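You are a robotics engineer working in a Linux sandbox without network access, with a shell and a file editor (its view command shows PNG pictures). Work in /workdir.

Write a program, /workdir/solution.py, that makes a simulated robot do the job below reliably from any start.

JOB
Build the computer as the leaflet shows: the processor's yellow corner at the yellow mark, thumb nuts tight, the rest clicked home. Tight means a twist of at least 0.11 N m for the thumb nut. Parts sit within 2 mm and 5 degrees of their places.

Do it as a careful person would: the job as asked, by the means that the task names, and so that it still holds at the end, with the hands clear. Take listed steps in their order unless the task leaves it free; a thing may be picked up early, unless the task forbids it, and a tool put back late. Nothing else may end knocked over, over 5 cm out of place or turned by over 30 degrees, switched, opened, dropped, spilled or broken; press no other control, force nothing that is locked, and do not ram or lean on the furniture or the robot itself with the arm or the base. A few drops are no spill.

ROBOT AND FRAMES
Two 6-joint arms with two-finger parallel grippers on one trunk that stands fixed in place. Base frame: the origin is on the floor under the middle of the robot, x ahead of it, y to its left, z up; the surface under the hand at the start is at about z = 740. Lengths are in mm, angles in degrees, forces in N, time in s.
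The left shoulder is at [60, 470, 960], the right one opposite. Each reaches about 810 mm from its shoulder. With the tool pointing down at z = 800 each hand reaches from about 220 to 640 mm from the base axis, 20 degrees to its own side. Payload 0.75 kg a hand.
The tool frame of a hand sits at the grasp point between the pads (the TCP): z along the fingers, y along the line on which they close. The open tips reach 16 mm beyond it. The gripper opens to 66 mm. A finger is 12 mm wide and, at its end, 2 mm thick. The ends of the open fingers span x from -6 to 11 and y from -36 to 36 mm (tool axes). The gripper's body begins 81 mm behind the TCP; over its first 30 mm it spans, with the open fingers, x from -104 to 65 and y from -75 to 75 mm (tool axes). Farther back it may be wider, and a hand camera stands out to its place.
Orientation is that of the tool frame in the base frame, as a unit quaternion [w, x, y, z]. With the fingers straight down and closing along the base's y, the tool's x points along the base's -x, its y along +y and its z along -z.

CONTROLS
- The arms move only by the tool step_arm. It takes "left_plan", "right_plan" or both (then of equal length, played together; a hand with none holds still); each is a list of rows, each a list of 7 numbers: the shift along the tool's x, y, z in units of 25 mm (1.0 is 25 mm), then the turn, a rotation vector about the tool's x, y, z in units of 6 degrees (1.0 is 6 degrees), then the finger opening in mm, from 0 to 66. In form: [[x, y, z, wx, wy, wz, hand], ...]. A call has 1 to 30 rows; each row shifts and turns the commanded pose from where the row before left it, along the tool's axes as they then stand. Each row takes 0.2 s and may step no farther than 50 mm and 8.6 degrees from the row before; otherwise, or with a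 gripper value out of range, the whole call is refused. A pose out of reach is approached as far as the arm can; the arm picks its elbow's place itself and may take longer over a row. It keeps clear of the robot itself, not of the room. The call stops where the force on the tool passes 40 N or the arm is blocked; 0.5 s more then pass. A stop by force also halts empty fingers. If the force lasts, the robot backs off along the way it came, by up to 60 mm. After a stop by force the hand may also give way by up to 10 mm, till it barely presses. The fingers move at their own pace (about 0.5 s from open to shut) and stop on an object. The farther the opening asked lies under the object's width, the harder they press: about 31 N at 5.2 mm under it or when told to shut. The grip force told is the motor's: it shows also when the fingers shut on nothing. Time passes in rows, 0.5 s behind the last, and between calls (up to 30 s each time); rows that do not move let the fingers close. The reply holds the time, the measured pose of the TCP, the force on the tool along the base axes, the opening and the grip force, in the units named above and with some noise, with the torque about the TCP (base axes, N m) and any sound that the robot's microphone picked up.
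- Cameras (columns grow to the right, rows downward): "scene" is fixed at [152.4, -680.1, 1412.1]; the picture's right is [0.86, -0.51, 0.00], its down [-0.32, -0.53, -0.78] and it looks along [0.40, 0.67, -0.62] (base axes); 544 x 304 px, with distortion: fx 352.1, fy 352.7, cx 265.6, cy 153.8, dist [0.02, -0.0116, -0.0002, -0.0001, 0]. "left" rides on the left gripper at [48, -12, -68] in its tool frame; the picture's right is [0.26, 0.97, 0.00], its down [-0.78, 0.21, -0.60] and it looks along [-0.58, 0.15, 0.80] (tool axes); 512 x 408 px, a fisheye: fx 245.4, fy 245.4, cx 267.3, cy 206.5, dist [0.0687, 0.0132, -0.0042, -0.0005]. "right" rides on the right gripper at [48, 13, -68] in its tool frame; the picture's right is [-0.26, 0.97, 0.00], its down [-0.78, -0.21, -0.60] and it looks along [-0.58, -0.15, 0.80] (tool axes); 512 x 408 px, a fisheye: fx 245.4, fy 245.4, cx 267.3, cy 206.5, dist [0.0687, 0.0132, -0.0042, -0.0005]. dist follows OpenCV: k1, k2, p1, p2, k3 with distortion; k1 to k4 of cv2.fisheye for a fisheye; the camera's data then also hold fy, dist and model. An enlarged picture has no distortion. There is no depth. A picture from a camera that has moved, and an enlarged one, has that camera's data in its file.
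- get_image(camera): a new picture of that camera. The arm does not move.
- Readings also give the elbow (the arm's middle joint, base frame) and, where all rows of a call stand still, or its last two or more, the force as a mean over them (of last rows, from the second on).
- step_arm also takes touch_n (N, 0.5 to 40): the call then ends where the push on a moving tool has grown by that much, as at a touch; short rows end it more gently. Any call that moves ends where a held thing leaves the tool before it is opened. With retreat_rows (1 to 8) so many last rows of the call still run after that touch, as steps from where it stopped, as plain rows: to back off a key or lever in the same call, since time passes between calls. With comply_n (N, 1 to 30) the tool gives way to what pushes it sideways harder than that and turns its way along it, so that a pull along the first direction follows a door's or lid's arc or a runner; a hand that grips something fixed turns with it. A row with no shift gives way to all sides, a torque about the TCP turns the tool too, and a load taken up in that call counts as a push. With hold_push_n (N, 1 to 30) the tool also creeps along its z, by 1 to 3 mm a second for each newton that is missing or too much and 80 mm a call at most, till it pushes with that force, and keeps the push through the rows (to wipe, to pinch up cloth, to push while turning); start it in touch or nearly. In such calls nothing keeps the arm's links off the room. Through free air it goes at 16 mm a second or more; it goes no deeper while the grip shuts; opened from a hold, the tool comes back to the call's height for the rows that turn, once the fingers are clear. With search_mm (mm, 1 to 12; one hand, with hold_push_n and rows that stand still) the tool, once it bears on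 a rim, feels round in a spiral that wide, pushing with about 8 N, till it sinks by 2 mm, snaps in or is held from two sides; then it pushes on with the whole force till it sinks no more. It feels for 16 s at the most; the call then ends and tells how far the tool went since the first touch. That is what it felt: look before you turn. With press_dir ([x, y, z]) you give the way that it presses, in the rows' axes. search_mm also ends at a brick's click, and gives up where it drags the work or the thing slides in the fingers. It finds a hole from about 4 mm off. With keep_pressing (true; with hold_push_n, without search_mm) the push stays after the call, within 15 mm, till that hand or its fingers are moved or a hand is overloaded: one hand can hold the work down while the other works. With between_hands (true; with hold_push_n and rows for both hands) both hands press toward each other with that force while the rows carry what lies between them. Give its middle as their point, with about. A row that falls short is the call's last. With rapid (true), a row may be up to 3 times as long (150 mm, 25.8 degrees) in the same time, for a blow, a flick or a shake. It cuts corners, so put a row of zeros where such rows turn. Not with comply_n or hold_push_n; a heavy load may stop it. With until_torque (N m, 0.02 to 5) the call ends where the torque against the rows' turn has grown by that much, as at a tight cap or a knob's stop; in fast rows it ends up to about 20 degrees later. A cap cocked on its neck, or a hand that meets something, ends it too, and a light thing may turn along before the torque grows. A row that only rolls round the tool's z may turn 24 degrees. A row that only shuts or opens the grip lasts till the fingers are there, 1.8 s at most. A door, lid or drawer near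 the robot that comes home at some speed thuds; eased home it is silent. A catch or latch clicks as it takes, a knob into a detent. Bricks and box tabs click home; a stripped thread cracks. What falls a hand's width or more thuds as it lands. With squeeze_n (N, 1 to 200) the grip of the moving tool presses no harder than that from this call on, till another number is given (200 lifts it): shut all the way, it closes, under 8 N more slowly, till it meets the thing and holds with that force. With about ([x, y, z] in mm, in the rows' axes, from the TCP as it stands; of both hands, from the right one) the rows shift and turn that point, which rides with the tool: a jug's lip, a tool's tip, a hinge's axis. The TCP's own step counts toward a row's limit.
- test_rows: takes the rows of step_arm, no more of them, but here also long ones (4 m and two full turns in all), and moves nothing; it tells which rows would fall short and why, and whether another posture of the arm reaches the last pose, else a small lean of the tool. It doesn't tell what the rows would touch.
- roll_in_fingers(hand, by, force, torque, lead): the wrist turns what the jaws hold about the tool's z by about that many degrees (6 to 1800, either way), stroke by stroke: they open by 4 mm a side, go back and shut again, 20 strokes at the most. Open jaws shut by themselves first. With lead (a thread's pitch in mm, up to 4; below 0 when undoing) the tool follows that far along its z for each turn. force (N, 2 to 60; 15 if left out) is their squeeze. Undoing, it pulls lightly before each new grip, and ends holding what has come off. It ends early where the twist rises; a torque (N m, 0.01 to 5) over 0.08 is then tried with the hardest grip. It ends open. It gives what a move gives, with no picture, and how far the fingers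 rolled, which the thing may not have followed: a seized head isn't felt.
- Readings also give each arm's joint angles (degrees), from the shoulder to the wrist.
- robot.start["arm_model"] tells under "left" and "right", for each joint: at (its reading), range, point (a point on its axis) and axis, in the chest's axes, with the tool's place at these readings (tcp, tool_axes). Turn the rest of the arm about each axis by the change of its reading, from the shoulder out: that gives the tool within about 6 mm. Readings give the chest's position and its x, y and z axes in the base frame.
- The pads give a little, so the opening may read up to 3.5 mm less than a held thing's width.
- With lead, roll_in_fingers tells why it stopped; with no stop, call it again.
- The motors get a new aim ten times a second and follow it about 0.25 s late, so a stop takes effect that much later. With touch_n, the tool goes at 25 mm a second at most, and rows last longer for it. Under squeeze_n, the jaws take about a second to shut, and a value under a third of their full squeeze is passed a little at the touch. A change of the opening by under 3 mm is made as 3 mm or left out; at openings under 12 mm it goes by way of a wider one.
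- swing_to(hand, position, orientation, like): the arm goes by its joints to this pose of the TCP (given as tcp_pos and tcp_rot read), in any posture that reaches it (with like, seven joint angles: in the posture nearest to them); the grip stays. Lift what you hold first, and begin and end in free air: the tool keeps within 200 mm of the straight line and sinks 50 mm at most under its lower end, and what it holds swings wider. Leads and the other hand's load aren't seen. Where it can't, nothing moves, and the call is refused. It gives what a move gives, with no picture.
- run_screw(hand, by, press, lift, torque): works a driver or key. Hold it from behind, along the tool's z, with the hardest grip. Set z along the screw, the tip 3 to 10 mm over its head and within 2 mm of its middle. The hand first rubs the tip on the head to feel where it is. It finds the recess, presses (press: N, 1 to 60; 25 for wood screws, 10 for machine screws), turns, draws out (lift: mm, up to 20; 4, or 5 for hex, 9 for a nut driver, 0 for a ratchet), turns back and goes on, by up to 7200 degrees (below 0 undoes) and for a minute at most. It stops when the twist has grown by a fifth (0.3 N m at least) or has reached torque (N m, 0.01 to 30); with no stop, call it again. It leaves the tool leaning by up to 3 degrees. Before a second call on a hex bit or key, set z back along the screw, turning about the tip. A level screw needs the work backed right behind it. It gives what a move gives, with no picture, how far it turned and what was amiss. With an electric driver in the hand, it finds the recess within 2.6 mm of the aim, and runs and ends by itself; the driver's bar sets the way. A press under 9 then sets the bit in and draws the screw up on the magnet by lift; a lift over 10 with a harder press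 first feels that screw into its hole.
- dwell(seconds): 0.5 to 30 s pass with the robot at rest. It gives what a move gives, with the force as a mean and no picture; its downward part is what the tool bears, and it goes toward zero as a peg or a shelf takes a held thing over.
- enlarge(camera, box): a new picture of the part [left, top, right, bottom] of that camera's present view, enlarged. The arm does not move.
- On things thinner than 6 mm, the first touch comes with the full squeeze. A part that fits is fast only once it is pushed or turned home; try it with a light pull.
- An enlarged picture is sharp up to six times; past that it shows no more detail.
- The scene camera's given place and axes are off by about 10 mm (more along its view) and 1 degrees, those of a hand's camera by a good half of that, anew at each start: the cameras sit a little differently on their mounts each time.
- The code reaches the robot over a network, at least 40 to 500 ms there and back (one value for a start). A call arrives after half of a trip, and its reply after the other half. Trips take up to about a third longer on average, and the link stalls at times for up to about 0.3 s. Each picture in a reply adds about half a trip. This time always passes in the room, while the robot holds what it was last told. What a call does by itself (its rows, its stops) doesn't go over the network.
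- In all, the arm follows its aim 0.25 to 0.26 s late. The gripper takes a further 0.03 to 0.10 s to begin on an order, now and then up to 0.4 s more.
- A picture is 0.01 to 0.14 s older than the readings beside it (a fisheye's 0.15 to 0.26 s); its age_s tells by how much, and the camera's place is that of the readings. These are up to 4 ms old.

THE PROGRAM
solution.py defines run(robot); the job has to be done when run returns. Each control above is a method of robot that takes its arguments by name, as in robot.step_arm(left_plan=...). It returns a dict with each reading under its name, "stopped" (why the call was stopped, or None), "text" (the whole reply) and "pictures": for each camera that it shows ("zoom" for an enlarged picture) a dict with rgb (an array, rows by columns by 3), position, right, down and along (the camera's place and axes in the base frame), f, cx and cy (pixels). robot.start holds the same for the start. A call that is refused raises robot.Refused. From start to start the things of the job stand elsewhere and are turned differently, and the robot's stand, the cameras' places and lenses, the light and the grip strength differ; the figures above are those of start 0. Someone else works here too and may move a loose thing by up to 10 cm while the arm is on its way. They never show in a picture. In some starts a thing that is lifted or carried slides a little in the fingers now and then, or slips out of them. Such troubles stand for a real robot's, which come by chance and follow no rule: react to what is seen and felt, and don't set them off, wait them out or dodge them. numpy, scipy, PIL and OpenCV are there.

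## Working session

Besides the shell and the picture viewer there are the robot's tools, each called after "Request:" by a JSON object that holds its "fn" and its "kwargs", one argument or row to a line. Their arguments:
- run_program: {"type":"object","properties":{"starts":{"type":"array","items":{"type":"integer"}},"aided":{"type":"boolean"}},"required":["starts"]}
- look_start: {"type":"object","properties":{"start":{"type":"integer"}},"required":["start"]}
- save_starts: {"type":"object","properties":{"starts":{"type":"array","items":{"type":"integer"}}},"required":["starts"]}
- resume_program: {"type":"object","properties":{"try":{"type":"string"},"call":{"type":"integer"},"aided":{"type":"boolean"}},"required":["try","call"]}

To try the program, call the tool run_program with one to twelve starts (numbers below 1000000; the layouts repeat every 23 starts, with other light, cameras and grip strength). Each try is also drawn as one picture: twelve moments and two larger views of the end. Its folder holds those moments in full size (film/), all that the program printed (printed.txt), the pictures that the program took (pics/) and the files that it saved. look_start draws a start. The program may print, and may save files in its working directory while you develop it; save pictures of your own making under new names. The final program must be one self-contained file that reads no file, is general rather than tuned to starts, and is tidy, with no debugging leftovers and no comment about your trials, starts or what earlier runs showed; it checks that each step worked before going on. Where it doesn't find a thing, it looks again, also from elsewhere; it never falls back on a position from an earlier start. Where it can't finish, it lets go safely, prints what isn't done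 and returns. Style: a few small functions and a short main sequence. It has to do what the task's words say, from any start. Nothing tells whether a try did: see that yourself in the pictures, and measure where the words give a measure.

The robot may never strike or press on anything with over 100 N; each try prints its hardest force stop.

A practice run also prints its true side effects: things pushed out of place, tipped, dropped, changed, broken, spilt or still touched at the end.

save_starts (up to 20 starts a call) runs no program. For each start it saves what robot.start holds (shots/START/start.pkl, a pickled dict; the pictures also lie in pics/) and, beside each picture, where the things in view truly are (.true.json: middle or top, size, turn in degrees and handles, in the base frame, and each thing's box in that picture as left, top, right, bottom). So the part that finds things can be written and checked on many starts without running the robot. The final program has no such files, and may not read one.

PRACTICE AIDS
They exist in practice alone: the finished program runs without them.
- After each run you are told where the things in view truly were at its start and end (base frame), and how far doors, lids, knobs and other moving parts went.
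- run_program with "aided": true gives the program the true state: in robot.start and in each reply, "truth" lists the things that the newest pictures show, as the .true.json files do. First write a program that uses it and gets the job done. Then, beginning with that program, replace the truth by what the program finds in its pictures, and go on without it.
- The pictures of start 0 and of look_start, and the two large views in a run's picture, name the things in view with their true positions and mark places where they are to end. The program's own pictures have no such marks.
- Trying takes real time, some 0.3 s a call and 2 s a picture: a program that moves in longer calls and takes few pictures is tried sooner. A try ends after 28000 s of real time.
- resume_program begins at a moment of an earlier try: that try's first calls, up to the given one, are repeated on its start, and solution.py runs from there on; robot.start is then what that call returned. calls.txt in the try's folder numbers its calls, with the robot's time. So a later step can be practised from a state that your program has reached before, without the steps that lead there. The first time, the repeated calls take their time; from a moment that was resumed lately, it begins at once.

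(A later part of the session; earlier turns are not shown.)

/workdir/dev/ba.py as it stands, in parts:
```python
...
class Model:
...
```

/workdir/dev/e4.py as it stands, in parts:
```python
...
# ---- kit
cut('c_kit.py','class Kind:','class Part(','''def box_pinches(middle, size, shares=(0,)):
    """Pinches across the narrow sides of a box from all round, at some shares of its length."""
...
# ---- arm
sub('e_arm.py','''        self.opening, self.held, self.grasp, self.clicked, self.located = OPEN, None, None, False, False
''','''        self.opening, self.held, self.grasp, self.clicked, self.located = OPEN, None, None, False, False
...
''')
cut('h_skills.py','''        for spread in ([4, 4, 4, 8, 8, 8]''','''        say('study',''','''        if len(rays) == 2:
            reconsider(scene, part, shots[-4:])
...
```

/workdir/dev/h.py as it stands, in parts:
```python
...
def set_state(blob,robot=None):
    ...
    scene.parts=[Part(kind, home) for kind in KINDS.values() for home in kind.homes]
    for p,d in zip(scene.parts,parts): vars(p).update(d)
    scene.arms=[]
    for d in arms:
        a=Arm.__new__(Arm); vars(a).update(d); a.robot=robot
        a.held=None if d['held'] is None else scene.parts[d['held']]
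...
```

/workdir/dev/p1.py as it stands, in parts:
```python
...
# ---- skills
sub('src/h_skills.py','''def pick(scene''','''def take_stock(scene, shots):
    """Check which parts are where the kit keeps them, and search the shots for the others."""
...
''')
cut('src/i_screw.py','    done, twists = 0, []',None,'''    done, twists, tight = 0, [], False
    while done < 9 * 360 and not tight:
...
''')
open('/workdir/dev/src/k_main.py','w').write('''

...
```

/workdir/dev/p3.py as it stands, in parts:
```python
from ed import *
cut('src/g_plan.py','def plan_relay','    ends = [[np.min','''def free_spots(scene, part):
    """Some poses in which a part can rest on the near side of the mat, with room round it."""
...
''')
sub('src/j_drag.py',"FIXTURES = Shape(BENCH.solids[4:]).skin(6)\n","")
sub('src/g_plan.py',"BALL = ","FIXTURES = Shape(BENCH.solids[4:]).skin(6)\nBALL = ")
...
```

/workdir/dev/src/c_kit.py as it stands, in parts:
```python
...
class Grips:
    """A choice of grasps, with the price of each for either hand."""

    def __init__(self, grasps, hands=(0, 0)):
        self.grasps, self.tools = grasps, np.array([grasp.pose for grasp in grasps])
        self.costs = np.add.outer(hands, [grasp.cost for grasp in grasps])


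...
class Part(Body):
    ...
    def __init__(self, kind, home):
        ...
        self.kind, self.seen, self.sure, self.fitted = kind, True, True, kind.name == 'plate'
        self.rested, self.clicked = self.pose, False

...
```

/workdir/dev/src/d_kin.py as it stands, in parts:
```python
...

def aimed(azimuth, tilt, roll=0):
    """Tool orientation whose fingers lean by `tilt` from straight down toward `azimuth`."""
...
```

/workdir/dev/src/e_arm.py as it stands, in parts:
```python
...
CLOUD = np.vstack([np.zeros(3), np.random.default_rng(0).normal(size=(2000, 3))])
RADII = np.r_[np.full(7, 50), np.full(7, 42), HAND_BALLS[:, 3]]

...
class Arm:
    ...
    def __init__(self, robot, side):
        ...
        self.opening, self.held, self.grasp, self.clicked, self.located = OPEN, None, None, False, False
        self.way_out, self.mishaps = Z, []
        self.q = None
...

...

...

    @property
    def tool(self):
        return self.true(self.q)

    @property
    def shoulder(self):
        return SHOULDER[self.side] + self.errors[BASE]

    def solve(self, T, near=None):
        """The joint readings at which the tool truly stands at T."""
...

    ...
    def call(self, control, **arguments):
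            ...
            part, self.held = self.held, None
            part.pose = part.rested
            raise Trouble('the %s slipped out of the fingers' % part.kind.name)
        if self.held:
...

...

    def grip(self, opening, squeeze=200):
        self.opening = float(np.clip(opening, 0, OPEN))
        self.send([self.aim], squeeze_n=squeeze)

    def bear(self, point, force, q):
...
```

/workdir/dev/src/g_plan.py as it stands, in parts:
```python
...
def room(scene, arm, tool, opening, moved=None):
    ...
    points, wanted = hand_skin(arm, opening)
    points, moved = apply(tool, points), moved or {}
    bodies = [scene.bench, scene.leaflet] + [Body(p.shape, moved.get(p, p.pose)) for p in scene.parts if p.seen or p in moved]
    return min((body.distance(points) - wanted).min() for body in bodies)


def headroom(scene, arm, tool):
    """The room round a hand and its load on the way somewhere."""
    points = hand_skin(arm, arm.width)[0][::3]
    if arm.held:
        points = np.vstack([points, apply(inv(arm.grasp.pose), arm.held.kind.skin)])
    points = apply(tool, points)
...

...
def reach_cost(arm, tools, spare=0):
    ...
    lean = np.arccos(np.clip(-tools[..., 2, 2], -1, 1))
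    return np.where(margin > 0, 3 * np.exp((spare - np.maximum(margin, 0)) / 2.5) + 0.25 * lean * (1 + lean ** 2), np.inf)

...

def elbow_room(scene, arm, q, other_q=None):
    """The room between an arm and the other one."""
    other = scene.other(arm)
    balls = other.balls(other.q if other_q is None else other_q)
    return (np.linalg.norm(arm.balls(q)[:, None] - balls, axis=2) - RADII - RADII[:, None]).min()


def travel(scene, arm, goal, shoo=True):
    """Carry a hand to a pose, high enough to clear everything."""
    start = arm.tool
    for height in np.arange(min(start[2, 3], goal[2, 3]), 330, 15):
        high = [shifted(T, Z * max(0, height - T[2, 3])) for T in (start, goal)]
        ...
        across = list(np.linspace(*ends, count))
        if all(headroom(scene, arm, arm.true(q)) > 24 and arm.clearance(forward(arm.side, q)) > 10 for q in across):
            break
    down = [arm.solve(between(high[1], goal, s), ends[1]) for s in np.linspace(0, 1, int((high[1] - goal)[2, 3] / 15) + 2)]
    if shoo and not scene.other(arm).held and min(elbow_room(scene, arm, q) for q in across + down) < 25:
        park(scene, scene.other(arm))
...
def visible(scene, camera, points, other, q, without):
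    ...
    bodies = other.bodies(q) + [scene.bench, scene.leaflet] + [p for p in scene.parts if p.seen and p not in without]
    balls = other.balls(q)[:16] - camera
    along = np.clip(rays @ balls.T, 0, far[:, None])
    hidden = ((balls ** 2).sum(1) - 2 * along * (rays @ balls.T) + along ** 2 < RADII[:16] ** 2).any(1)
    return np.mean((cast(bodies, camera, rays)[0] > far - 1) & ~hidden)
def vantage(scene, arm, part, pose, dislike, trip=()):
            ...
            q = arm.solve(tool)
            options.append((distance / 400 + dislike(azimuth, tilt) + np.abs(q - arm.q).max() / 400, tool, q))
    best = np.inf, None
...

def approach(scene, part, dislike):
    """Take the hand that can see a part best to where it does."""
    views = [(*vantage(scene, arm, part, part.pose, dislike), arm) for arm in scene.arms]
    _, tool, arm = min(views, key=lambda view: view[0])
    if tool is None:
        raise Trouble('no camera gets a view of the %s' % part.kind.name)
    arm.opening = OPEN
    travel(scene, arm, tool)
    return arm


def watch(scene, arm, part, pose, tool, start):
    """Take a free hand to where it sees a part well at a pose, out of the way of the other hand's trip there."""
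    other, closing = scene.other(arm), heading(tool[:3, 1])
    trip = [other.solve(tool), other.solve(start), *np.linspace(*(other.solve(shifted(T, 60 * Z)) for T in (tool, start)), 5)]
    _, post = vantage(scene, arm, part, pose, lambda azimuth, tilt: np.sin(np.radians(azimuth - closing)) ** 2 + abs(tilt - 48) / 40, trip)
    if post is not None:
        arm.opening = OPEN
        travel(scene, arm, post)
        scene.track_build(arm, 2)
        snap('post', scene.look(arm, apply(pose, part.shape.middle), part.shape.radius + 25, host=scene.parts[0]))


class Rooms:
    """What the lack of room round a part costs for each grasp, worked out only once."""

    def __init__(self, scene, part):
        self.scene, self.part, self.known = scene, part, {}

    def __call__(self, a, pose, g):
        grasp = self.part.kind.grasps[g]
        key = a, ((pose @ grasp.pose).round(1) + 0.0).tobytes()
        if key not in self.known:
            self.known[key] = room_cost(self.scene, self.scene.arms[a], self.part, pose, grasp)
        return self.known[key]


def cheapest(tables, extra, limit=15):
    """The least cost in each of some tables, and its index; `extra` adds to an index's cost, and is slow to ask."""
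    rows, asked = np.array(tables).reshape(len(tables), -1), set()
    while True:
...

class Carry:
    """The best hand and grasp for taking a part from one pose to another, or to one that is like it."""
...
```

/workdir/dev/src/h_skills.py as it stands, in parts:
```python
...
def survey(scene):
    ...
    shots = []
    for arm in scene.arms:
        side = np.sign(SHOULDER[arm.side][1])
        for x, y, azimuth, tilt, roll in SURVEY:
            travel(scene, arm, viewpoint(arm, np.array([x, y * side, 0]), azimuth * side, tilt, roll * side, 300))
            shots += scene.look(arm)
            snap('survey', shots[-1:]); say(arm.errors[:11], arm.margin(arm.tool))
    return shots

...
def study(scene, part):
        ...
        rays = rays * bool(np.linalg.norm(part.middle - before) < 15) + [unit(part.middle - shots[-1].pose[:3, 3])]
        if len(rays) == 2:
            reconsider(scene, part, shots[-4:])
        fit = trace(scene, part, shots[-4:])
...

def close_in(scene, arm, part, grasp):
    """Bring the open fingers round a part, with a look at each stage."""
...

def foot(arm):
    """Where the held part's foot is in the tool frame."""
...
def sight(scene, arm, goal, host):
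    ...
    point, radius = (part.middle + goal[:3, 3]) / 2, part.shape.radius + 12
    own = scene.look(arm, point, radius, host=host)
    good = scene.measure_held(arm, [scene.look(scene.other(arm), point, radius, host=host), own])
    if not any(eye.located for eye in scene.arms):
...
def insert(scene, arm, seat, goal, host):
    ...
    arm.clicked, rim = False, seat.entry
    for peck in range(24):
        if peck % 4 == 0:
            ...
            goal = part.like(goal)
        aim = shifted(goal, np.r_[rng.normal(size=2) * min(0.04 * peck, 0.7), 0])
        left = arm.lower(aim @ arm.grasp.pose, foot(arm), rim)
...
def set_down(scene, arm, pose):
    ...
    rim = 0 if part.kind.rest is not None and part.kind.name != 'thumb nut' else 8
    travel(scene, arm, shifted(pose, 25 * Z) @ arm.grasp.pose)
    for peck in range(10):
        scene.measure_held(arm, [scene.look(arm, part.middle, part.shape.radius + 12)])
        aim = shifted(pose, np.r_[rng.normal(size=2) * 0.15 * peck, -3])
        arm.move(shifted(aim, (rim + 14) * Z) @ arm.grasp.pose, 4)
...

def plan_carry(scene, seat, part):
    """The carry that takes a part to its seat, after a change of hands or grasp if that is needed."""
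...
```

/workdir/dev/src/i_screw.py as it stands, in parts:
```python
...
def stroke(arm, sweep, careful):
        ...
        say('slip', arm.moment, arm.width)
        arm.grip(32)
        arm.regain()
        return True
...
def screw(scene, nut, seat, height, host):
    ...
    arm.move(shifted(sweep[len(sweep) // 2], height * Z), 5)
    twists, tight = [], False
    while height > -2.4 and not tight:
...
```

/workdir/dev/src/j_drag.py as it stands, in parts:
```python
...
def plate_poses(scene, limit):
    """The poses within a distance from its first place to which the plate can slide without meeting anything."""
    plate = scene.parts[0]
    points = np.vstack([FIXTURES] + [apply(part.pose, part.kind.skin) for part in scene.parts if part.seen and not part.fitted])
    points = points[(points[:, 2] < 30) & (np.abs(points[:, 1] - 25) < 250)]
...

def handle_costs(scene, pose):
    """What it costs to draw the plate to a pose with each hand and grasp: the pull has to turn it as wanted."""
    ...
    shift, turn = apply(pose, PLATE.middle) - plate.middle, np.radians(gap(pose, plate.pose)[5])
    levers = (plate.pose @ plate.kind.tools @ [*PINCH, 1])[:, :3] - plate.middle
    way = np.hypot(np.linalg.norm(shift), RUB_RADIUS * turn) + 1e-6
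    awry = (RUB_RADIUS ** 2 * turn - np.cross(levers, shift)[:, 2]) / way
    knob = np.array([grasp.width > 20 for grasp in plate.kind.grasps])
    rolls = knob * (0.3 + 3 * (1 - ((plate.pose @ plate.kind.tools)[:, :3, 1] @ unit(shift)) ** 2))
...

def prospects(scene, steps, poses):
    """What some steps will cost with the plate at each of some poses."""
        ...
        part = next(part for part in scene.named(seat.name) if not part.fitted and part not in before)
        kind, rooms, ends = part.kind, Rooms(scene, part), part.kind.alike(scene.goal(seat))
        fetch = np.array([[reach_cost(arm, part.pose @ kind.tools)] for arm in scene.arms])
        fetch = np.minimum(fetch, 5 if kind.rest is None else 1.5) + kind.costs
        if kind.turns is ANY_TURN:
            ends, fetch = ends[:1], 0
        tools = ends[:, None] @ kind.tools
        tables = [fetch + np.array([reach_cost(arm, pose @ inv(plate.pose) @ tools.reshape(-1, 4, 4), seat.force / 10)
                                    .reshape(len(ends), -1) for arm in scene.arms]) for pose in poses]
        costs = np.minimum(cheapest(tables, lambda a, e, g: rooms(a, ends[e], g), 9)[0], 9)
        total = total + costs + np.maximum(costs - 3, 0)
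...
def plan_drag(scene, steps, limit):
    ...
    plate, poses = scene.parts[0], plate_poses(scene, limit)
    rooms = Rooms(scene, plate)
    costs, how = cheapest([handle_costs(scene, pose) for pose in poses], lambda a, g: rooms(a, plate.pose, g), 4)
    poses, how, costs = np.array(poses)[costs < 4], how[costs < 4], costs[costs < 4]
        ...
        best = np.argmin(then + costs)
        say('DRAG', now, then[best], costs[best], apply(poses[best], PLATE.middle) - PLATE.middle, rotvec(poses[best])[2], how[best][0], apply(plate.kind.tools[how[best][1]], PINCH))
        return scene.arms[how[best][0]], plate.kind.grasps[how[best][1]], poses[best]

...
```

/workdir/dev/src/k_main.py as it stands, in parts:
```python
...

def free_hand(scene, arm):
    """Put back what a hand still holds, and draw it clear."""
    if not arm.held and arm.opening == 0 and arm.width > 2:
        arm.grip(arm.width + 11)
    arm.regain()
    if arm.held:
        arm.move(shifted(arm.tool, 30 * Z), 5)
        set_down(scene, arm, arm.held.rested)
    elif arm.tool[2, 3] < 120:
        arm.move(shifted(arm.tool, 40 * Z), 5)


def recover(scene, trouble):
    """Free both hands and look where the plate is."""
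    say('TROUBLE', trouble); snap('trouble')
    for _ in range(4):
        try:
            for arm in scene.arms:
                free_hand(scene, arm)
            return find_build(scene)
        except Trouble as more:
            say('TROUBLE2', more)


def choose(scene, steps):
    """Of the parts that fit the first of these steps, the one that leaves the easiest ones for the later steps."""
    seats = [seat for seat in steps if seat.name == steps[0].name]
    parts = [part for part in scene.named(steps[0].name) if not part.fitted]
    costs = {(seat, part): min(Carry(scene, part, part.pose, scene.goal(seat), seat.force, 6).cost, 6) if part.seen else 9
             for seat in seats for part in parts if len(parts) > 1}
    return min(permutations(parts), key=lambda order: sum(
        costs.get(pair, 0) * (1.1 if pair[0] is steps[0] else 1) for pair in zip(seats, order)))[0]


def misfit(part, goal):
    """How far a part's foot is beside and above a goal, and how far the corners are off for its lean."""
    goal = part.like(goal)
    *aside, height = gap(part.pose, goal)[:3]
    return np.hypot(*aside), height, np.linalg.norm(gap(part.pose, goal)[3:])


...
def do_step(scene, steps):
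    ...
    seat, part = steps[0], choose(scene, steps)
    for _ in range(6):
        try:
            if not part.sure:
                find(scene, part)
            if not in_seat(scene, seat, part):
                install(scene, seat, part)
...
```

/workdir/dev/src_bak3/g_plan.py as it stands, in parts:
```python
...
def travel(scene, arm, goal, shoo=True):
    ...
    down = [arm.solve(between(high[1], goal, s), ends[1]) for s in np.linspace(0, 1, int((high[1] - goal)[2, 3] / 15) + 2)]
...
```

```bash
cd /workdir/dev; cat ed.py; cat > e1.py <<'EOF'
from ed import *
sub('c_kit.py','''    """A choice of grasps, with the price of each for either hand."""

    def __init__(self, grasps, hands=(0, 0)):
        self.grasps, self.tools = grasps, np.array([grasp.pose for grasp in grasps])
        self.costs = np.add.outer(hands, [grasp.cost for grasp in grasps])
''','''    """A choice of grasps, with the tool's pose and the price of each."""

    def __init__(self, grasps):
        self.grasps, self.tools, self.costs = grasps, np.array([g.pose for g in grasps]), np.array([g.cost for g in grasps])
''')
sub('c_kit.py','''        self.rested, self.clicked = self.pose, False''','''        self.home, self.rested, self.clicked = self.pose, self.pose, False''')
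sub('e_arm.py','''            part.pose = part.rested
''','''            part.pose = part.rested if np.hypot(*gap(part.pose, part.rested)[:2]) < 50 else part.pose
''')
sub('e_arm.py','''        self.way_out, self.mishaps = Z, []''','''        self.meeting, self.mishaps = False, []''')
sub('e_arm.py','''    def solve(self, T, near=None):''','''    @property
    def berth(self):
        """The pose at which the hand is out of the way."""
        side = np.sign(SHOULDER[self.side][1])
        return frame(self.shoulder + [230, -60 * side, 20], aimed(-15 * side, 0))

    def solve(self, T, near=None):''')
sub('e_arm.py','''    def grip(self, opening, squeeze=200):
        self.opening = float(np.clip(opening, 0, OPEN))
        self.send([self.aim], squeeze_n=squeeze)
''','''    def grip(self, opening):
        self.opening = float(np.clip(opening, 0, OPEN))
        self.send([self.aim], squeeze_n=200)

    def hold(self, part, grasp):
        self.held, self.grasp, self.clicked = part, Grasp(grasp.pose, grasp.width), False
        self.grasp.pose = inv(part.pose) @ self.tool
''')
sub('d_kin.py','''def aimed(''','''def backed(tool, distance):
    return tool @ frame(-distance * Z)


def aimed(''')

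# ---- planning
cut('g_plan.py','''    points, moved = apply(tool, points), moved or {}''','''def headroom(''','''    points, moved = apply(tool, points), moved or {}
    spare = [(body.distance(points) - wanted).min() for body in (scene.bench, scene.leaflet)]
    for part in scene.parts:
        if part.seen or part in moved:
            free = (Body(part.shape, moved.get(part, part.pose)).distance(points) - wanted).min()
            spare.append(max(free, 0.1 + free / 60) if part.rolls and part not in moved else free)
    return min(spare)


''')
sub('g_plan.py','''    return np.where(margin > 0, 3 * np.exp((spare - np.maximum(margin, 0)) / 2.5) + 0.25 * lean * (1 + lean ** 2), np.inf)''',
'''    cost = 3 * np.exp((spare - np.maximum(margin, 0)) / 2.5) + 0.25 * lean * (1 + lean ** 2) + arm.dread(tools)
    return np.where(margin > 0, cost, np.inf)''')
sub('g_plan.py','''def elbow_room(scene, arm, q, other_q=None):
    """The room between an arm and the other one."""
    other = scene.other(arm)
    balls = other.balls(other.q if other_q is None else other_q)
    return (np.linalg.norm(arm.balls(q)[:, None] - balls, axis=2) - RADII - RADII[:, None]).min()
''','''def elbow_room(scene, arm, q, other_q=None, links=slice(None)):
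    """The room between an arm, or some of its links, and the other arm."""
    other = scene.other(arm)
    balls = other.balls(other.q if other_q is None else other_q)
    return (np.linalg.norm(arm.balls(q)[:, None] - balls, axis=2) - RADII - RADII[:, None])[links].min()
''')
sub('g_plan.py','''    start = arm.tool
    for height''','''    start, wanted = arm.tool, 24 + (0.2 * arm.held.shape.radius if arm.held else 0)
    for height''')
sub('g_plan.py','''arm.true(q)) > 24 and''','''arm.true(q)) > wanted and''')
sub('g_plan.py','''    if shoo and not scene.other(arm).held and min(''','''    if shoo and min(''')
sub('g_plan.py','''    side = np.sign(SHOULDER[arm.side][1])
    travel(scene, arm, frame(arm.shoulder + [230, -60 * side, 20], aimed(-15 * side, 0)), shoo=False)''','''    travel(scene, arm, arm.berth, shoo=False)''')
sub('g_plan.py','''    balls = other.balls(q)[:16] - camera''','''    balls = other.balls(q)[LINKS_ONLY] - camera''')
sub('g_plan.py','''RADII[:16] ** 2''','''RADII[LINKS_ONLY] ** 2''')
sub('e_arm.py','''RADII = np.r_[np.full(7, 50), np.full(7, 42), HAND_BALLS[:, 3]]''','''RADII, LINKS_ONLY = np.r_[np.full(7, 50), np.full(7, 42), HAND_BALLS[:, 3]], slice(16)''')
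sub('g_plan.py','''np.abs(q - arm.q).max() / 400, tool, q))''','''np.abs(q - arm.q).max() / 400 + arm.dread(tool), tool, q))''')
cut('g_plan.py','''def approach(''','''def cheapest(''','''def approach(scene, part, dislike):
    """Take the free hand that can see a part best to where it does."""
    busy = [arm.q for arm in scene.arms if arm.held]
    views = [(*vantage(scene, arm, part, part.pose, dislike, busy), arm) for arm in scene.arms if not arm.held]
    _, tool, arm = min(views, key=lambda view: view[0])
    if tool is None:
        raise Trouble('no camera gets a view of the %s' % part.kind.name)
    arm.opening = OPEN
    travel(scene, arm, tool)
    return arm


def watch(scene, arm, part, pose, grasp):
    """Take a free hand to where it sees a part well at a pose, out of the way of the other hand's trip there."""
    other, ends = scene.other(arm), (pose @ grasp.pose, part.pose @ grasp.pose)
    trip = [*(other.solve(T) for T in ends), *np.linspace(*(other.solve(shifted(T, 60 * Z)) for T in ends), 5)]
    closing, steep = heading(ends[0][:3, 1]), 48 if part.shape.radius < 120 else 38

    def dislike(azimuth, tilt):
        aside = np.sin(np.radians(azimuth - closing)) ** 2
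        return (0.5 * aside + 2 * aside ** 2) * (0.3 if part.kind.turns is ANY_TURN else 1) + abs(tilt - steep) / 40

    _, post = vantage(scene, arm, part, pose, dislike, trip)
    if post is not None:
        arm.opening = OPEN
        travel(scene, arm, post)
        scene.track_build(arm, 2)
        snap('post', scene.look(arm, apply(pose, part.shape.middle), part.shape.radius + 25, host=scene.parts[0]))


class Rooms:
    """What the lack of room round a part costs for each grasp, worked out only once."""

    def __init__(self, scene, part):
        self.scene, self.part, self.known = scene, part, {}

    def __call__(self, a, pose, grasp):
        key = a, ((pose @ grasp.pose).round(1) + 0.0).tobytes()
        if key not in self.known:
            self.known[key] = room_cost(self.scene, self.scene.arms[a], self.part, pose, grasp)
        return self.known[key]


''')
s=open('src/g_plan.py').read()
s=s[:s.index('class Carry:')]+'''class Stop:
    """The ways to hold a part at a pose, with their costs for either hand; a part that is held now has just one."""

    def __init__(self, scene, part, grips, pose=None, force=0):
        holder = scene.holder(part) if pose is None else None
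        self.part, self.pose, self.rooms = part, part.pose if pose is None else pose, not holder and Rooms(scene, part)
        if holder:
            self.grips, self.costs = Grips([holder.grasp]), np.where([[arm is holder] for arm in scene.arms], 0, np.inf)
        else:
            self.grips, self.costs = grips, grips.costs + [reach_cost(arm, self.pose @ grips.tools, force / 10) for arm in scene.arms]

    def room(self, a, g):
        return self.rooms and self.rooms(a, self.pose, self.grips.grasps[g])

    def full_costs(self):
        """The costs with those for room, which take long to work out."""
        return np.array([[cost + self.room(a, g) if cost < 6 else np.inf for g, cost in enumerate(row)]
                         for a, row in enumerate(self.costs)])


class Carry:
    """The best hand and grasp for taking a part from a stop to a pose, or to one that is like it."""

    def __init__(self, scene, start, goal, force=0, limit=15):
        kind, grips, rooms = start.part.kind, start.grips, Rooms(scene, start.part)
        ends = kind.alike(goal)
        costs = np.array([[reach_cost(arm, end @ grips.tools, force / 10) for end in ends] for arm in scene.arms])
        costs += start.costs[:, None] + np.abs(wrap(np.array(kind.turns)))[:, None] / 900
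        (self.cost,), ((a, e, g),) = cheapest(
            [costs], lambda a, e, g: start.room(a, g) + (start.room(a, g) < limit and rooms(a, ends[e], grips.grasps[g])), limit)
        self.arm, self.grasp, self.end = scene.arms[a], grips.grasps[g], ends[e]


def free_spots(scene, part):
    """Some poses in which a part can rest on the near side of the mat, with room round it."""
    kind, rng = part.kind, np.random.default_rng(0)
    points = np.vstack([FIXTURES] + [apply(other.pose, other.kind.skin) for other in scene.parts if other.seen and other is not part])
    points = points[(points[:, 0] < 20) & (points[:, 2] < 45)]
    spots = [frame((x, y, 0), rot(Z * turn)) @ kind.rest for x, y, turn in rng.uniform((-165, -240, 0), (-85, 280, 360), (1500, 3))]
    feet = kind.hull[apply(kind.rest, kind.hull)[:, 2] < 2]
    return [spot for spot in spots if apply(spot, feet)[:, 0].min() > -172
            and kind.shape.distance(apply(inv(spot), points), 8).min() > 6][:300]


def plan_relay(scene, part, goal, force, limit):
    """The first of two carries by way of a free spot on the mat, if they cost less than the limit."""
    usual, spots, start = part.kind.usual, free_spots(scene, part), Stop(scene, part, part.kind.every)
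    legs = (start.grips, start.full_costs()), (usual, np.min([Stop(scene, part, usual, end).costs for end in part.kind.alike(goal)], 0))
    rough = [sum(np.min(costs + [reach_cost(arm, spot @ grips.tools) for arm in scene.arms]) for grips, costs in legs) for spot in spots]
    best = None
    for k in np.argsort(rough)[:25]:
        if rough[k] > limit - (1.5 if best else 0):
            break
        second = Carry(scene, Stop(scene, part, usual, spots[k]), goal, force, limit)
        first = Carry(scene, start, spots[k], 0, limit - second.cost) if second.cost < limit else second
        if first.cost + second.cost < limit:
            limit, best = first.cost + second.cost, first
    return best


MEETINGS = np.array([frame(at, aimed(*turn)) for at in ((280, 0, 140), (340, 0, 170))
                     for turn in product(range(0, 360, 20), range(10, 90, 15), range(0, 360, 20))])
STAND_OFF = 110


def hands_room(*hands):
    """The room between two hands on one part, each given with its grasp, while either of them draws back."""
    spare = 30
    for (arm, grasp), (other, held) in permutations(hands):
        points, wanted = hand_skin(arm, gape(grasp))
        tree = cKDTree(apply(held.pose, np.vstack([hand_skin(other, width)[0] for width in (held.width, gape(held))])))
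        for distance in (0, 20, 45, 75):
            if spare > -3:
                apart, _ = tree.query(apply(backed(grasp.pose, distance), points), distance_upper_bound=35)
                spare = min(spare, (apart - 2.4 * wanted - 4).min())
    return spare


def plan_meeting(scene, giver, held, grasp):
    """The cost and the giver's pose of the best place in the air for the other hand to take a part over."""
    arms = giver, scene.other(giver)
    tools = shifted(MEETINGS, (arms[0].shoulder + arms[1].shoulder) * [0.5, 0.5, 0])
    tools = tools[giver.margin(tools) > 5]
    poses = tools, tools @ inv(held.pose) @ grasp.pose
    costs = sum(reach_cost(arm, T, 4) + reach_cost(arm, backed(T, STAND_OFF)) / 4 for arm, T in zip(arms, poses))
    for k in np.argsort(costs)[:min(8, np.sum(costs < 8))]:
        joints = [arm.solve(T[k]) for arm, T in zip(arms, poses)]
        ways = [np.linspace(arm.solve(arm.berth), arm.solve(backed(T[k], STAND_OFF)), 6) for arm, T in zip(arms, poses)]
        if all(elbow_room(scene, arm, q, other_q, LINKS_ONLY) > 10 and min(elbow_room(scene, arm, at, other_q) for at in way) > 0
               for arm, q, other_q, way in zip(arms, joints, joints[::-1], ways)):
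            return costs[k], tools[k]
    return np.inf, None


def plan_hand_over(scene, part, goal, force):
    """The hand that takes up a part, its grasp, the other hand's grasp and their meeting, if there are such."""
    usual, start = part.kind.usual, Stop(scene, part, part.kind.every)
    then = np.min([Stop(scene, part, usual, end, force).full_costs() for end in part.kind.alike(goal)[:4]], 0)
    costs = start.full_costs()[:, :, None] + np.minimum(then, 6 + usual.costs)[::-1, None]
    order = np.argsort(costs - 0.6 * np.random.default_rng().gumbel(size=costs.shape), None)[:600]
    least, best = 20, None
    for a, g, h in zip(*np.unravel_index(order, costs.shape)):
        giver, held, grasp = scene.arms[a], start.grips.grasps[g], usual.grasps[h]
        spare = hands_room((giver, held), (scene.other(giver), grasp)) if costs[a, g, h] + 1 < least else 0
        cost = costs[a, g, h] + 2 * np.exp(-spare / 4)
        if spare > 0 and cost + 1 < least:
            more, meeting = plan_meeting(scene, giver, held, grasp)
            if cost + more < least:
                least, best = cost + more, (giver, held, grasp, meeting)
    say('hand-over plan', least)
    return best
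'''
open('src/g_plan.py','w').write(s)

# ---- skills
cut('h_skills.py','''def close_in(''','''def foot(''','''def close_in(scene, arm, part, grasp, way, spread):
    """Bring the open fingers round a part from 45 mm off along a way, with a look at each stage."""
    for distance, doubt in ((20, np.diag(spread) ** 2), (0, np.diag(np.add(spread, 0.3) / 3) ** 2)):
        shots = scene.look(arm, part.middle, part.shape.radius, without=[part])
        fit, _ = scene.measure(part, shots, doubt)
        say('pick look', fit.score, fit.change); snap('pick', shots)
        if fit.score < 0.3 or (distance and not spot(scene, part, shots[:1], anywhere=False)):
            part.sure = False
            raise Trouble('the %s is not where it was' % part.kind.name)
        arm.move(shifted(part.pose @ grasp.pose, distance * way), 6)


def grab(arm, tool, width):
    ok = arm.settle(shifted(tool, 0.4 * Z), within=(1.0, 0.9, 1.0), tries=8)
    say('at grasp', ok, gap(arm.tool, tool))
    if np.linalg.norm(arm.miss(tool, PINCH)) > 3.5:
        raise Trouble('something is in the way of the fingers')
    arm.grip(0)
    say('gripped', arm.width, gap(arm.tool, tool), arm.force)
    if not width - 4.5 < arm.width < width + 4:
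        raise Trouble('the fingers did not close as they should')


def pick(scene, arm, part, grasp):
    """Grip a part and lift it, unless it is held already."""
    if not arm.held:
        arm.opening = gape(grasp)
        travel(scene, arm, shifted(part.pose @ grasp.pose, 45 * Z))
        close_in(scene, arm, part, grasp, Z, [3, 3, 0.5, 0.7, 0.7, 3])
        part.rested, part.sure = part.pose, False
        grab(arm, part.pose @ grasp.pose, grasp.width)
        arm.hold(part, grasp)
        arm.move(shifted(arm.tool, 25 * Z), 5)


def check_hold(scene, arm):
    scene.measure_held(arm, scene.look(arm, arm.held.middle, arm.held.shape.radius + 12))


def withdraw(scene, arm):
    """Draw an open hand back from its meeting with the other one."""
    arm.move(backed(arm.tool, STAND_OFF), 8)
    arm.meeting = False
    park(scene, arm)


def hand_over(scene, part, giver, held, grasp, meeting):
    """Take a part up with one hand and pass it to the other one in the air."""
    taker = scene.other(giver)
    say('HAND OVER', giver.side, untwist(held.pose), untwist(grasp.pose), untwist(meeting))
    pick(scene, giver, part, held)
    park(scene, taker)
    travel(scene, giver, meeting)
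    check_hold(scene, giver)
    tool = part.pose @ grasp.pose
    if hands_room((giver, giver.grasp), (taker, grasp)) < -2 or taker.margin(tool) < 0:
        raise Trouble('the %s has slid in the fingers' % part.kind.name)
    taker.opening = gape(grasp)
    travel(scene, taker, backed(tool, STAND_OFF), shoo=False)
    taker.meeting = True
    scene.measure(part, scene.look(taker, part.middle, part.shape.radius + 12), np.diag([4, 4, 4, 2, 2, 2]) ** 2)
    taker.move(backed(part.pose @ grasp.pose, 45), 8)
    close_in(scene, taker, part, grasp, -tool[:3, 2], [2.5, 2.5, 2.5, 1.5, 1.5, 1.5])
    grab(taker, part.pose @ grasp.pose, grasp.width)
    taker.hold(part, grasp)
    giver.held, giver.meeting, taker.meeting = None, True, False
    giver.grip(gape(held))
    withdraw(scene, giver)
    check_hold(scene, taker)


''')
sub('h_skills.py','''    own = scene.look(arm, point, radius, host=host)
    good = scene.measure_held(arm, [scene.look(scene.other(arm), point, radius, host=host), own])''','''    own = scene.look(arm, point, radius, host=host if len(scene.build()) > 1 else None)
    good = scene.measure_held(arm, own, scene.look(scene.other(arm), point, radius, host=host))''')
sub('h_skills.py','''    for peck in range(24):''','''    for peck in range(16):''')
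sub('h_skills.py','''min(0.04 * peck, 0.7)''','''min(0.07 * peck, 0.9)''')
sub('h_skills.py','''        if len(rays) == 2:
            reconsider''','''        if len(rays) == 2 and (part.kind.rest is not None or np.abs(gap(part.pose, part.rested)).max() > 5):
            reconsider''')
sub('h_skills.py','''    travel(scene, arm, shifted(pose, 25 * Z) @ arm.grasp.pose)
    for peck in range(10):
        scene.measure_held(arm, [scene.look(arm, part.middle, part.shape.radius + 12)])
''','''    travel(scene, arm, shifted(pose, (rim + 28) * Z) @ arm.grasp.pose)
    for peck in range(10):
        check_hold(scene, arm)
''')
s=open('src/h_skills.py').read()
s=s[:s.index('def plan_carry(')]+'''def put_away(scene, arm):
    """Put the held part down at the best place that its grasp allows."""
    part, start = arm.held, Stop(scene, arm.held, None)
    places = [part.rested] + ([part.home] if part.kind.rest is None else free_spots(scene, part)[:40])
    carry = min((Carry(scene, start, place) for place in places), key=lambda option: option.cost)
    if carry.cost == np.inf:
        raise Trouble('there is no place for the %s' % part.kind.name)
    set_down(scene, arm, carry.end)


def prepare(scene, seat, part):
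    """The carry that takes a part to its seat, after any changes of hand or grasp that are needed."""
    for _ in range(4):
        goal = scene.goal(seat)
        carry = Carry(scene, Stop(scene, part, part.kind.usual), goal, seat.force)
        relay = carry.cost > 4 and part.kind.rest is not None and plan_relay(scene, part, goal, seat.force, min(carry.cost - 1.5, 15))
        if relay:
            say('RELAY', carry.cost, relay.cost, relay.arm.side, untwist(relay.end))
            pick(scene, relay.arm, part, relay.grasp)
            set_down(scene, relay.arm, relay.end)
        elif carry.cost < np.inf:
            return carry
        elif change := plan_hand_over(scene, part, goal, seat.force):
            hand_over(scene, part, *change)
        elif scene.holder(part):
            put_away(scene, scene.holder(part))
        else:
            break
        if not scene.holder(part):
            find(scene, part)
    part.sure = False
    raise Trouble('no hand can take the %s to its place' % part.kind.name)


def install(scene, seat, part):
    """Fetch a part and put it into its seat, while the other hand's camera watches."""
    host, carry = scene.named(seat.host)[0], prepare(scene, seat, part)
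    arm, watcher, grasp, place = carry.arm, scene.other(carry.arm), carry.grasp, inv(host.pose) @ carry.end
    say('INSTALL', part.kind.name, arm.side, carry.cost, untwist(grasp.pose), angle(grasp.pose[:3, 2], -Z), arm.margin(carry.end @ grasp.pose))
    for _ in range(2):
        watch(scene, watcher, part, shifted(host.pose @ place, (seat.entry + 5) * Z), grasp)
        post = watcher.q
        pick(scene, arm, part, grasp)
        travel(scene, arm, shifted(host.pose @ place, (seat.entry + 24) * Z) @ arm.grasp.pose)
        if np.abs(watcher.q - post).max() < 5:
            break
    insert(scene, arm, seat, host.pose @ place, host)
    part.clicked = arm.clicked
    release(arm)
    part.pose = part.like(scene.goal(seat))
    good = inspect(scene, arm, part, host)
    say('DONE', part.kind.name, good, arm.clicked, gap(part.pose, part.like(scene.goal(seat))))
    if not good and not part.clicked:
        raise Trouble('the %s is not to be seen in its place' % part.kind.name)
'''
open('src/h_skills.py','w').write(s)

# ---- screw
cut('i_screw.py','''    twists, tight = [], False''','''    arm.grip(32)
    arm.move(shifted(arm.tool, 30 * Z), 6)''','''    twists, slips, tight = [], 0, False
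    while height > -2.4 and not tight:
        slips = slips + 1 if stroke(arm, [shifted(tool, max(0, height) * Z) for tool in sweep], len(twists) < 2) else 0
        height -= PITCH * STRIDE * (len(sweep) - 1) / 360 * (slips == 0)
        twists.append(arm.moment[2])
        stiff = height < -0.6 and len(twists) > 3 and min(twists[-3:]) > np.median(twists[:len(twists) // 2]) + 0.07
        tight = stiff or slips > (height > -0.3)
''')

# ---- drag
sub('j_drag.py','''    plate = scene.parts[0]
    shift, turn = apply(pose, PLATE.middle)''','''    plate, grips = scene.parts[0], scene.parts[0].kind.usual
    shift, turn = apply(pose, PLATE.middle)''')
s=open('src/j_drag.py').read()
a=s.index('def handle_costs'); b=s.index('def prospects')
s=s[:a]+s[a:b].replace('plate.kind.tools','grips.tools').replace('plate.kind.grasps','grips.grasps')+s[b:]
open('src/j_drag.py','w').write(s)
sub('j_drag.py','''        kind, rooms, ends = part.kind, Rooms(scene, part), part.kind.alike(scene.goal(seat))
        fetch = np.array([[reach_cost(arm, part.pose @ kind.tools)] for arm in scene.arms])
        fetch = np.minimum(fetch, 5 if kind.rest is None else 1.5) + kind.costs
''','''        kind, grips, rooms, ends = part.kind, part.kind.usual, Rooms(scene, part), part.kind.alike(scene.goal(seat))
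        fetch = np.array([[reach_cost(arm, part.pose @ grips.tools)] for arm in scene.arms])
        fetch = np.minimum(fetch, 5 if kind.rest is None else 1.5) + grips.costs
''')
sub('j_drag.py','''ends[:, None] @ kind.tools''','''ends[:, None] @ grips.tools''')
sub('j_drag.py','''rooms(a, ends[e], g), 9)''','''rooms(a, ends[e], grips.grasps[g]), 9)''')
sub('j_drag.py','''    rooms = Rooms(scene, plate)
    costs, how = cheapest([handle_costs(scene, pose) for pose in poses], lambda a, g: rooms(a, plate.pose, g), 4)''','''    start = Stop(scene, plate, plate.kind.usual)
    costs, how = cheapest([handle_costs(scene, pose) for pose in poses], start.room, 4)''')
sub('j_drag.py','''apply(plate.kind.tools[how[best][1]], PINCH))''','''apply(start.grips.tools[how[best][1]], PINCH))''')
sub('j_drag.py','''plate.kind.grasps[how[best][1]], poses[best]''','''start.grips.grasps[how[best][1]], poses[best]''')

# ---- main
cut('k_main.py','''def free_hand(''','''def choose(''','''def free_hand(scene, arm):
    """Draw a hand clear; it keeps a part that it holds, unless that has clicked home."""
    if arm.held and arm.clicked:
        arm.held.clicked, arm.held = True, None
    if not arm.held and arm.opening == 0 and arm.width > 2:
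        arm.grip(arm.width + 11)
    arm.regain()
    if arm.meeting:
        withdraw(scene, arm)
    elif arm.tool[2, 3] < 120:
        arm.move(shifted(arm.tool, 35 * Z), 5)


def recover(scene, trouble):
    """Free both hands, note where they met with trouble, and look where the plate is."""
    say('TROUBLE', trouble); snap('trouble')
    for arm in scene.arms:
        arm.mishaps.append(arm.tool)
    for _ in range(4):
        try:
            for arm in scene.arms:
                free_hand(scene, arm)
            for arm in scene.arms:
                if arm.held:
                    check_hold(scene, arm)
            return find_build(scene)
        except Trouble as more:
            say('TROUBLE2', more)


def let_go(scene):
    """Put down what is still held, and take both hands out of the way."""
    for arm, _ in product(scene.arms, range(3)):
        try:
            if arm.held:
                put_away(scene, arm)
        except Trouble as trouble:
            recover(scene, trouble)
    for arm in scene.arms:
        with suppress(Trouble):
            if arm.held:
                arm.lower(shifted(arm.tool, (16 - arm.tool[2, 3]) * Z), PINCH, 0)
                release(arm)
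        with suppress(Trouble):
            park(scene, arm)


''')
sub('k_main.py','''    costs = {(seat, part): min(Carry(scene, part, part.pose, scene.goal(seat), seat.force, 6).cost, 6) if part.seen else 9
             for seat in seats for part in parts if len(parts) > 1}''','''    starts = [Stop(scene, part, part.kind.usual) for part in parts if len(parts) > 1]
    costs = {(seat, start.part): min(Carry(scene, start, scene.goal(seat), seat.force, 6).cost, 6) if start.part.seen else 9
             for seat in seats for start in starts}''')
sub('k_main.py','''    for _ in range(6):
        try:
            if not part.sure:
                find(scene, part)
            if not in_seat(scene, seat, part):''','''    for arm in scene.arms:
        arm.mishaps = []
    for _ in range(8):
        try:
            if not part.sure and not scene.holder(part):
                find(scene, part)
            if scene.holder(part) or not in_seat(scene, seat, part):''')
EOF
python e1.py && python build.py x8.py && python -c "
import sys; sys.path.insert(0,'..'); import solution; print('ok')"; python --version; cat t57.py; cat vl.py; grep -n "kind\.\(tools\|grasps\|costs\)\|way_out" src/*
```

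```text
import os
def P(f): return '/workdir/dev/src/'+f if os.path.exists('/workdir/dev/src/'+f) else '/workdir/dev/'+f
def sub(f,a,b,n=1):
    f=P(f); s=open(f).read(); assert a in s,(f,a[:80]); open(f,'w').write(s.replace(a,b,n))
def cut(f,a,b,new):
    f=P(f); s=open(f).read(); i=s.index(a); j=s.index(b,i+1) if b else len(s); open(f,'w').write(s[:i]+new+s[j:])
ok
Python 3.13.15
import sys
ARG=sys.argv[:]; __name__='x'
exec(open('/workdir/dev/vl.py').read())
say=lambda *a: None
for a in ARG[1:]:
    run,call,k,pi=a.split(':'); seat=STEPS[int(k)]
    sc=set_state([e for e in load('%s_start%s'%tuple(run.split('/'))) if e[0]<=int(call)][-1][3])
    parts=[sc.parts[int(pi)]] if pi else [p for p in sc.named(seat.name) if not p.fitted]
    print(a,'plate',untwist(sc.parts[0].pose)[[0,1,5]],'kit',-sc.arms[0].errors[BASE])
    for part in parts:
        kind=part.kind; rooms=Rooms(sc,part); t=time.time()
        print(' part',sc.parts.index(part),part.middle,part.pose[:3,2],'yaw %.0f'%heading(part.pose[:3,0]),part.seen)
        for name,poses in (('start',[part.pose]),('goal',kind.alike(sc.goal(seat))[:4 if len(kind.turns)<5 else 1])):
            for ai,arm in enumerate(sc.arms):
                c=np.array([reach_cost(arm,p@kind.tools,seat.force/10*(name=='goal'))+kind.costs for p in poses])
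                (best,),((e,g),)=cheapest([c],lambda e,g: rooms(ai,poses[e],g),15)
                print('   ',name,arm.side,'reach %.1f'%c.min(),'with room %.1f'%best,'tilt %.0f'%angle((poses[e]@kind.tools[g])[:3,2],-Z))
        c=Carry(sc,part,part.pose,sc.goal(seat),seat.force); t1=time.time()
        r=plan_relay(sc,part,sc.goal(seat),seat.force,min(c.cost-1.5,15)) if kind.rest is not None and c.cost>4 else None
        print('    direct %.1f'%c.cost,'relay',r and (round(r.cost,1),r.arm.side,untwist(r.end).round(0)),'t %.0f %.0f'%(t1-t,time.time()-t1))
# python vw.py run 'indices' cols [scale] [raw]   : overlays of logged looks
exec(open('/workdir/dev/lib.py').read()); exec(open('/workdir/dev/h.py').read())
def load(run): return pickle.load(open(glob.glob('/workdir/runs/%s*'%run)[0]+'/log.pkl','rb'))
def unpack(entry):
    n,label,shots,state=entry; out=[]
    for d,j in shots:
        s=Shot.__new__(Shot); vars(s).update(d); s.slopes={}; s.rgb=cv2.imdecode(j,1); out.append(s)
    sc=set_state(state)
    for s in out: s.hands=sc.hands()
    return sc,out
def face(shot,origin,u,v,ur,vr,ppm,grid=5):
    a=np.arange(*ur,1/ppm); b=np.arange(*vr,1/ppm)[::-1]
    P=origin+a[None,:,None]*u+b[:,None,None]*v
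    im=cv2.remap(shot.rgb[:,:,::-1].copy(),shot.project(P).astype(np.float32),None,cv2.INTER_CUBIC)
    im=(255*(im/255.)**.65).astype(np.uint8)
    for x in np.arange(np.ceil(ur[0]/grid)*grid,ur[1],grid):
        c=int(round((x-ur[0])*ppm)); im[::6,min(c,im.shape[1]-1)]=(0,255,255); cv2.putText(im,'%g'%x,(c-8,11),0,.38,(255,255,255),1,cv2.LINE_AA)
    for y in np.arange(np.ceil(vr[0]/grid)*grid,vr[1],grid):
        r=len(b)-1-int(round((y-vr[0])*ppm)); im[r,::6]=(0,255,255); cv2.putText(im,'%g'%y,(0,r+4),0,.38,(255,255,255),1,cv2.LINE_AA)
    return im
def side(shot,origin,ur,vr,ppm,grid=5):
    d=origin-shot.pose[:3,3]; return face(shot,origin,unit(np.cross(d,Z)),Z,ur,vr,ppm,grid)
```

```bash
cd /workdir/dev; python - <<'EOF'
from ed import *
sub('h.py','''    for p,d in zip(scene.parts,parts): vars(p).update(d)''','''    for p,d in zip(scene.parts,parts): vars(p).update(d)''')
sub('h.py','''        a=Arm.__new__(Arm); vars(a).update(d); a.robot=robot''','''        a=Arm.__new__(Arm); a.meeting=False; a.mishaps=[]; vars(a).update(d); a.robot=robot''')
EOF
cat lib.py; cat > t70.py <<'EOF'
import sys
ARG=sys.argv[:]; __name__='x'
exec(open('/workdir/dev/vl.py').read())
say=lambda *a: print('   ',*a)
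blob=[e for e in load('042_start162')][-1][3]
cases=[(12,11,(-56,-207),90*Y,0),(12,11,(-120,100),-90*Y,40),(10,9,(-100,-150),90*X,10),(10,9,(-120,200),90*X,70),(8,8,(-120,-90),180*X,20),(2,3,(-130,150),180*X,10),(9,7,(-135,-185),90*Y,10),(9,7,(-135,-185),180*Y,10),(14,13,(-140,-290),180*X,0),(14,13,(-140,-290),90*X,0),(3,4,(-115,300),90*X,0),(13,12,(-100,-250),90*Y,0)]
for pi,k,xy,r,yaw in [cases[int(i)] for i in ARG[1:]] or cases:
    sc=set_state(blob); part=sc.parts[pi]; seat=STEPS[k]
    for p in sc.parts[1:]:
        if p is not part and not p.fitted and p.kind.name!='motherboard': p.seen=False
    for s in STEPS[k:]:
        for p in sc.named(s.name):
            if p is not part and p.fitted and s.name!='thumb nut': p.seen=False
    part.fitted=False; part.seen=True
    part.pose=rested(part.kind,relief([t for t in sc.things() if t is not part]),np.array([xy],float),(rot(Z*yaw)@rot(r))[None])[0][0]; part.level()
    goal=sc.goal(seat); t=time.time()
    c=Carry(sc,Stop(sc,part,part.kind.usual),goal,seat.force); t1=time.time()
    rl=part.kind.rest is not None and c.cost>4 and plan_relay(sc,part,goal,seat.force,min(c.cost-1.5,15)); t2=time.time()
    print(part.kind.name,part.middle,'direct %.1f'%c.cost,'relay',rl and rl.cost,'t %.0f %.0f'%(t1-t,t2-t1))
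    if c.cost==np.inf and not rl:
        h=plan_hand_over(sc,part,goal,seat.force)
        if h:
            g,held,grasp,m=h; T=m@inv(held.pose)@grasp.pose
            print('    giver',g.side,'pinch',apply(held.pose,PINCH),held.pose[:3,2],'taker',apply(grasp.pose,PINCH),grasp.pose[:3,2],'room',hands_room((g,held),(sc.other(g),grasp)),'z',m[:3,2],T[:3,2],m[:3,3],g.margin(m),sc.other(g).margin(T))
        print('    t %.0f'%(time.time()-t2))
EOF
python t70.py
```

```text
# loads the solution's modules for offline work
import glob,pickle,sys,time,os,json
for f in sorted(glob.glob('/workdir/dev/src/*.py')): exec(compile(open(f).read(),f,'exec'),globals())
sys.path.insert(0,'/workdir/dev')
from mont import mont
np.set_printoptions(precision=2,suppress=True,linewidth=200)
_t=open('/workdir/dev/dv.py').read(); exec(_t[_t.index('def overlay'):])
class Fake:
    def __init__(s,n): s.start=pickle.load(open(f'/workdir/shots/{n}/start.pkl','rb'))
OFF={2:(50,0),9:(50,0),19:(50,0),5:(0,-50),16:(0,-50),21:(0,-50),7:(50,-50),8:(0,50),18:(0,50),17:(0,-100),22:(0,100)}
sound card [ -56. -207.   19.] direct inf relay False t 0 0
    hand-over plan 2.1133067257996814
    giver right pinch [  3.54 -48.07  31.5 ] [0.71 0.71 0.  ] taker [ 0.   -5.   41.42] [ 0.   -0.09 -1.  ] room 19.244072235259328 z [ 0.11  0.63 -0.77] [-0.25 -0.77 -0.59] [-105.45   20.    170.  ] 28.583784941323103 37.450004125995974
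    t 2
sound card [-120.   100.    15.9] direct inf relay False t 0 0
    hand-over plan 2.3252181190356516
    giver left pinch [ 1.22 27.   31.5 ] [-0.97 -0.26  0.  ] taker [ 0.   -5.   42.83] [ 0.    0.5  -0.87] room 18.388224800447368 z [-0.14 -0.81 -0.57] [ 0.13  0.66 -0.74] [-105.45   20.    170.  ] 34.96060940996306 28.56009853144284
    t 2
memory stick [-100.  -150.    28.8] direct inf relay False t 0 0
    hand-over plan 8.112797476309852
    giver right pinch [-61.07   0.    18.  ] [ 0.71 -0.71  0.  ] taker [ 0.    0.   24.79] [-0.17  0.   -0.98] room 30 z [ 0.11  0.63 -0.77] [-0.19 -0.82 -0.54] [-105.45   20.    170.  ] 28.583784941323103 39.679900483380486
    t 3
memory stick [-120.   200.     3.8] direct inf relay False t 0 0
    hand-over plan 2.994194268365559
    giver left pinch [26.4  2.3 18. ] [ 0. -1.  0.] taker [ 0.    0.   26.04] [ 0.64  0.   -0.77] room 11.407944524828796 z [-0.49 -0.41 -0.77] [ 0.69  0.35 -0.63] [-165.45   20.    140.  ] 23.753603345016465 21.38887488899319
    t 2
fan [-120.    -90.      7.55] direct inf relay None t 0 3
    hand-over plan 2.85125319009129
    giver right pinch [0. 0. 7.] [0. 0. 1.] taker [ 0.    0.   12.33] [ 0.    0.87 -0.5 ] room 19.008356651623064 z [-0.14  0.81 -0.57] [ 0.01 -0.91 -0.41] [-105.45   20.    170.  ] 35.691072416704124 39.28801045492089
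    t 15
processor [-130.    150.      2.05] direct inf relay None t 0 2
    hand-over plan 6.516693805920201
    giver right pinch [ 0.    0.   -4.07] [ 0.   -0.71  0.71] taker [-4.    0.    7.54] [ 0.77  0.   -0.64] room 13.423424486382316 z [-0.14  0.81 -0.57] [ 0.16 -0.87 -0.47] [-105.45   20.    170.  ] 35.691072416704124 27.5129835216501
    t 1
heat sink [-135. -185.   11.] direct inf relay None t 0 5
    hand-over plan 3.098949422326136
    giver right pinch [-5.12 25.2   7.  ] [ 0.97 -0.26  0.  ] taker [ 0.    0.   13.04] [ 0.    0.64 -0.77] room 9.250101873773175 z [-0.14  0.81 -0.57] [-0.03 -0.71 -0.7 ] [-165.45   20.    140.  ] 36.26337678754311 32.771234784399645
    t 4
heat sink [-135. -185.    7.] direct inf relay None t 0 2
    hand-over plan 3.0457634799420417
    giver right pinch [ 0.   31.07  2.1 ] [ 0.   -0.71  0.71] taker [ 0.    0.   13.04] [ 0.   -0.64 -0.77] room 11.363326968488057 z [ 0.11  0.63 -0.77] [-0.14 -0.81 -0.57] [-105.45   20.    170.  ] 28.583784941323103 32.85990322220896
    t 3
power button [-140.   -290.     12.75] direct inf relay None t 0 2
    hand-over plan 20
    t 6
power button [-140.   -290.     12.09] direct 0.9 relay False t 1 0
cooler [-115.   300.    59.9] direct inf relay 0.652585759320018 t 0 2
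graphics card [-100. -250.    9.] direct inf relay False t 0 0
    hand-over plan 20
    t 1
```

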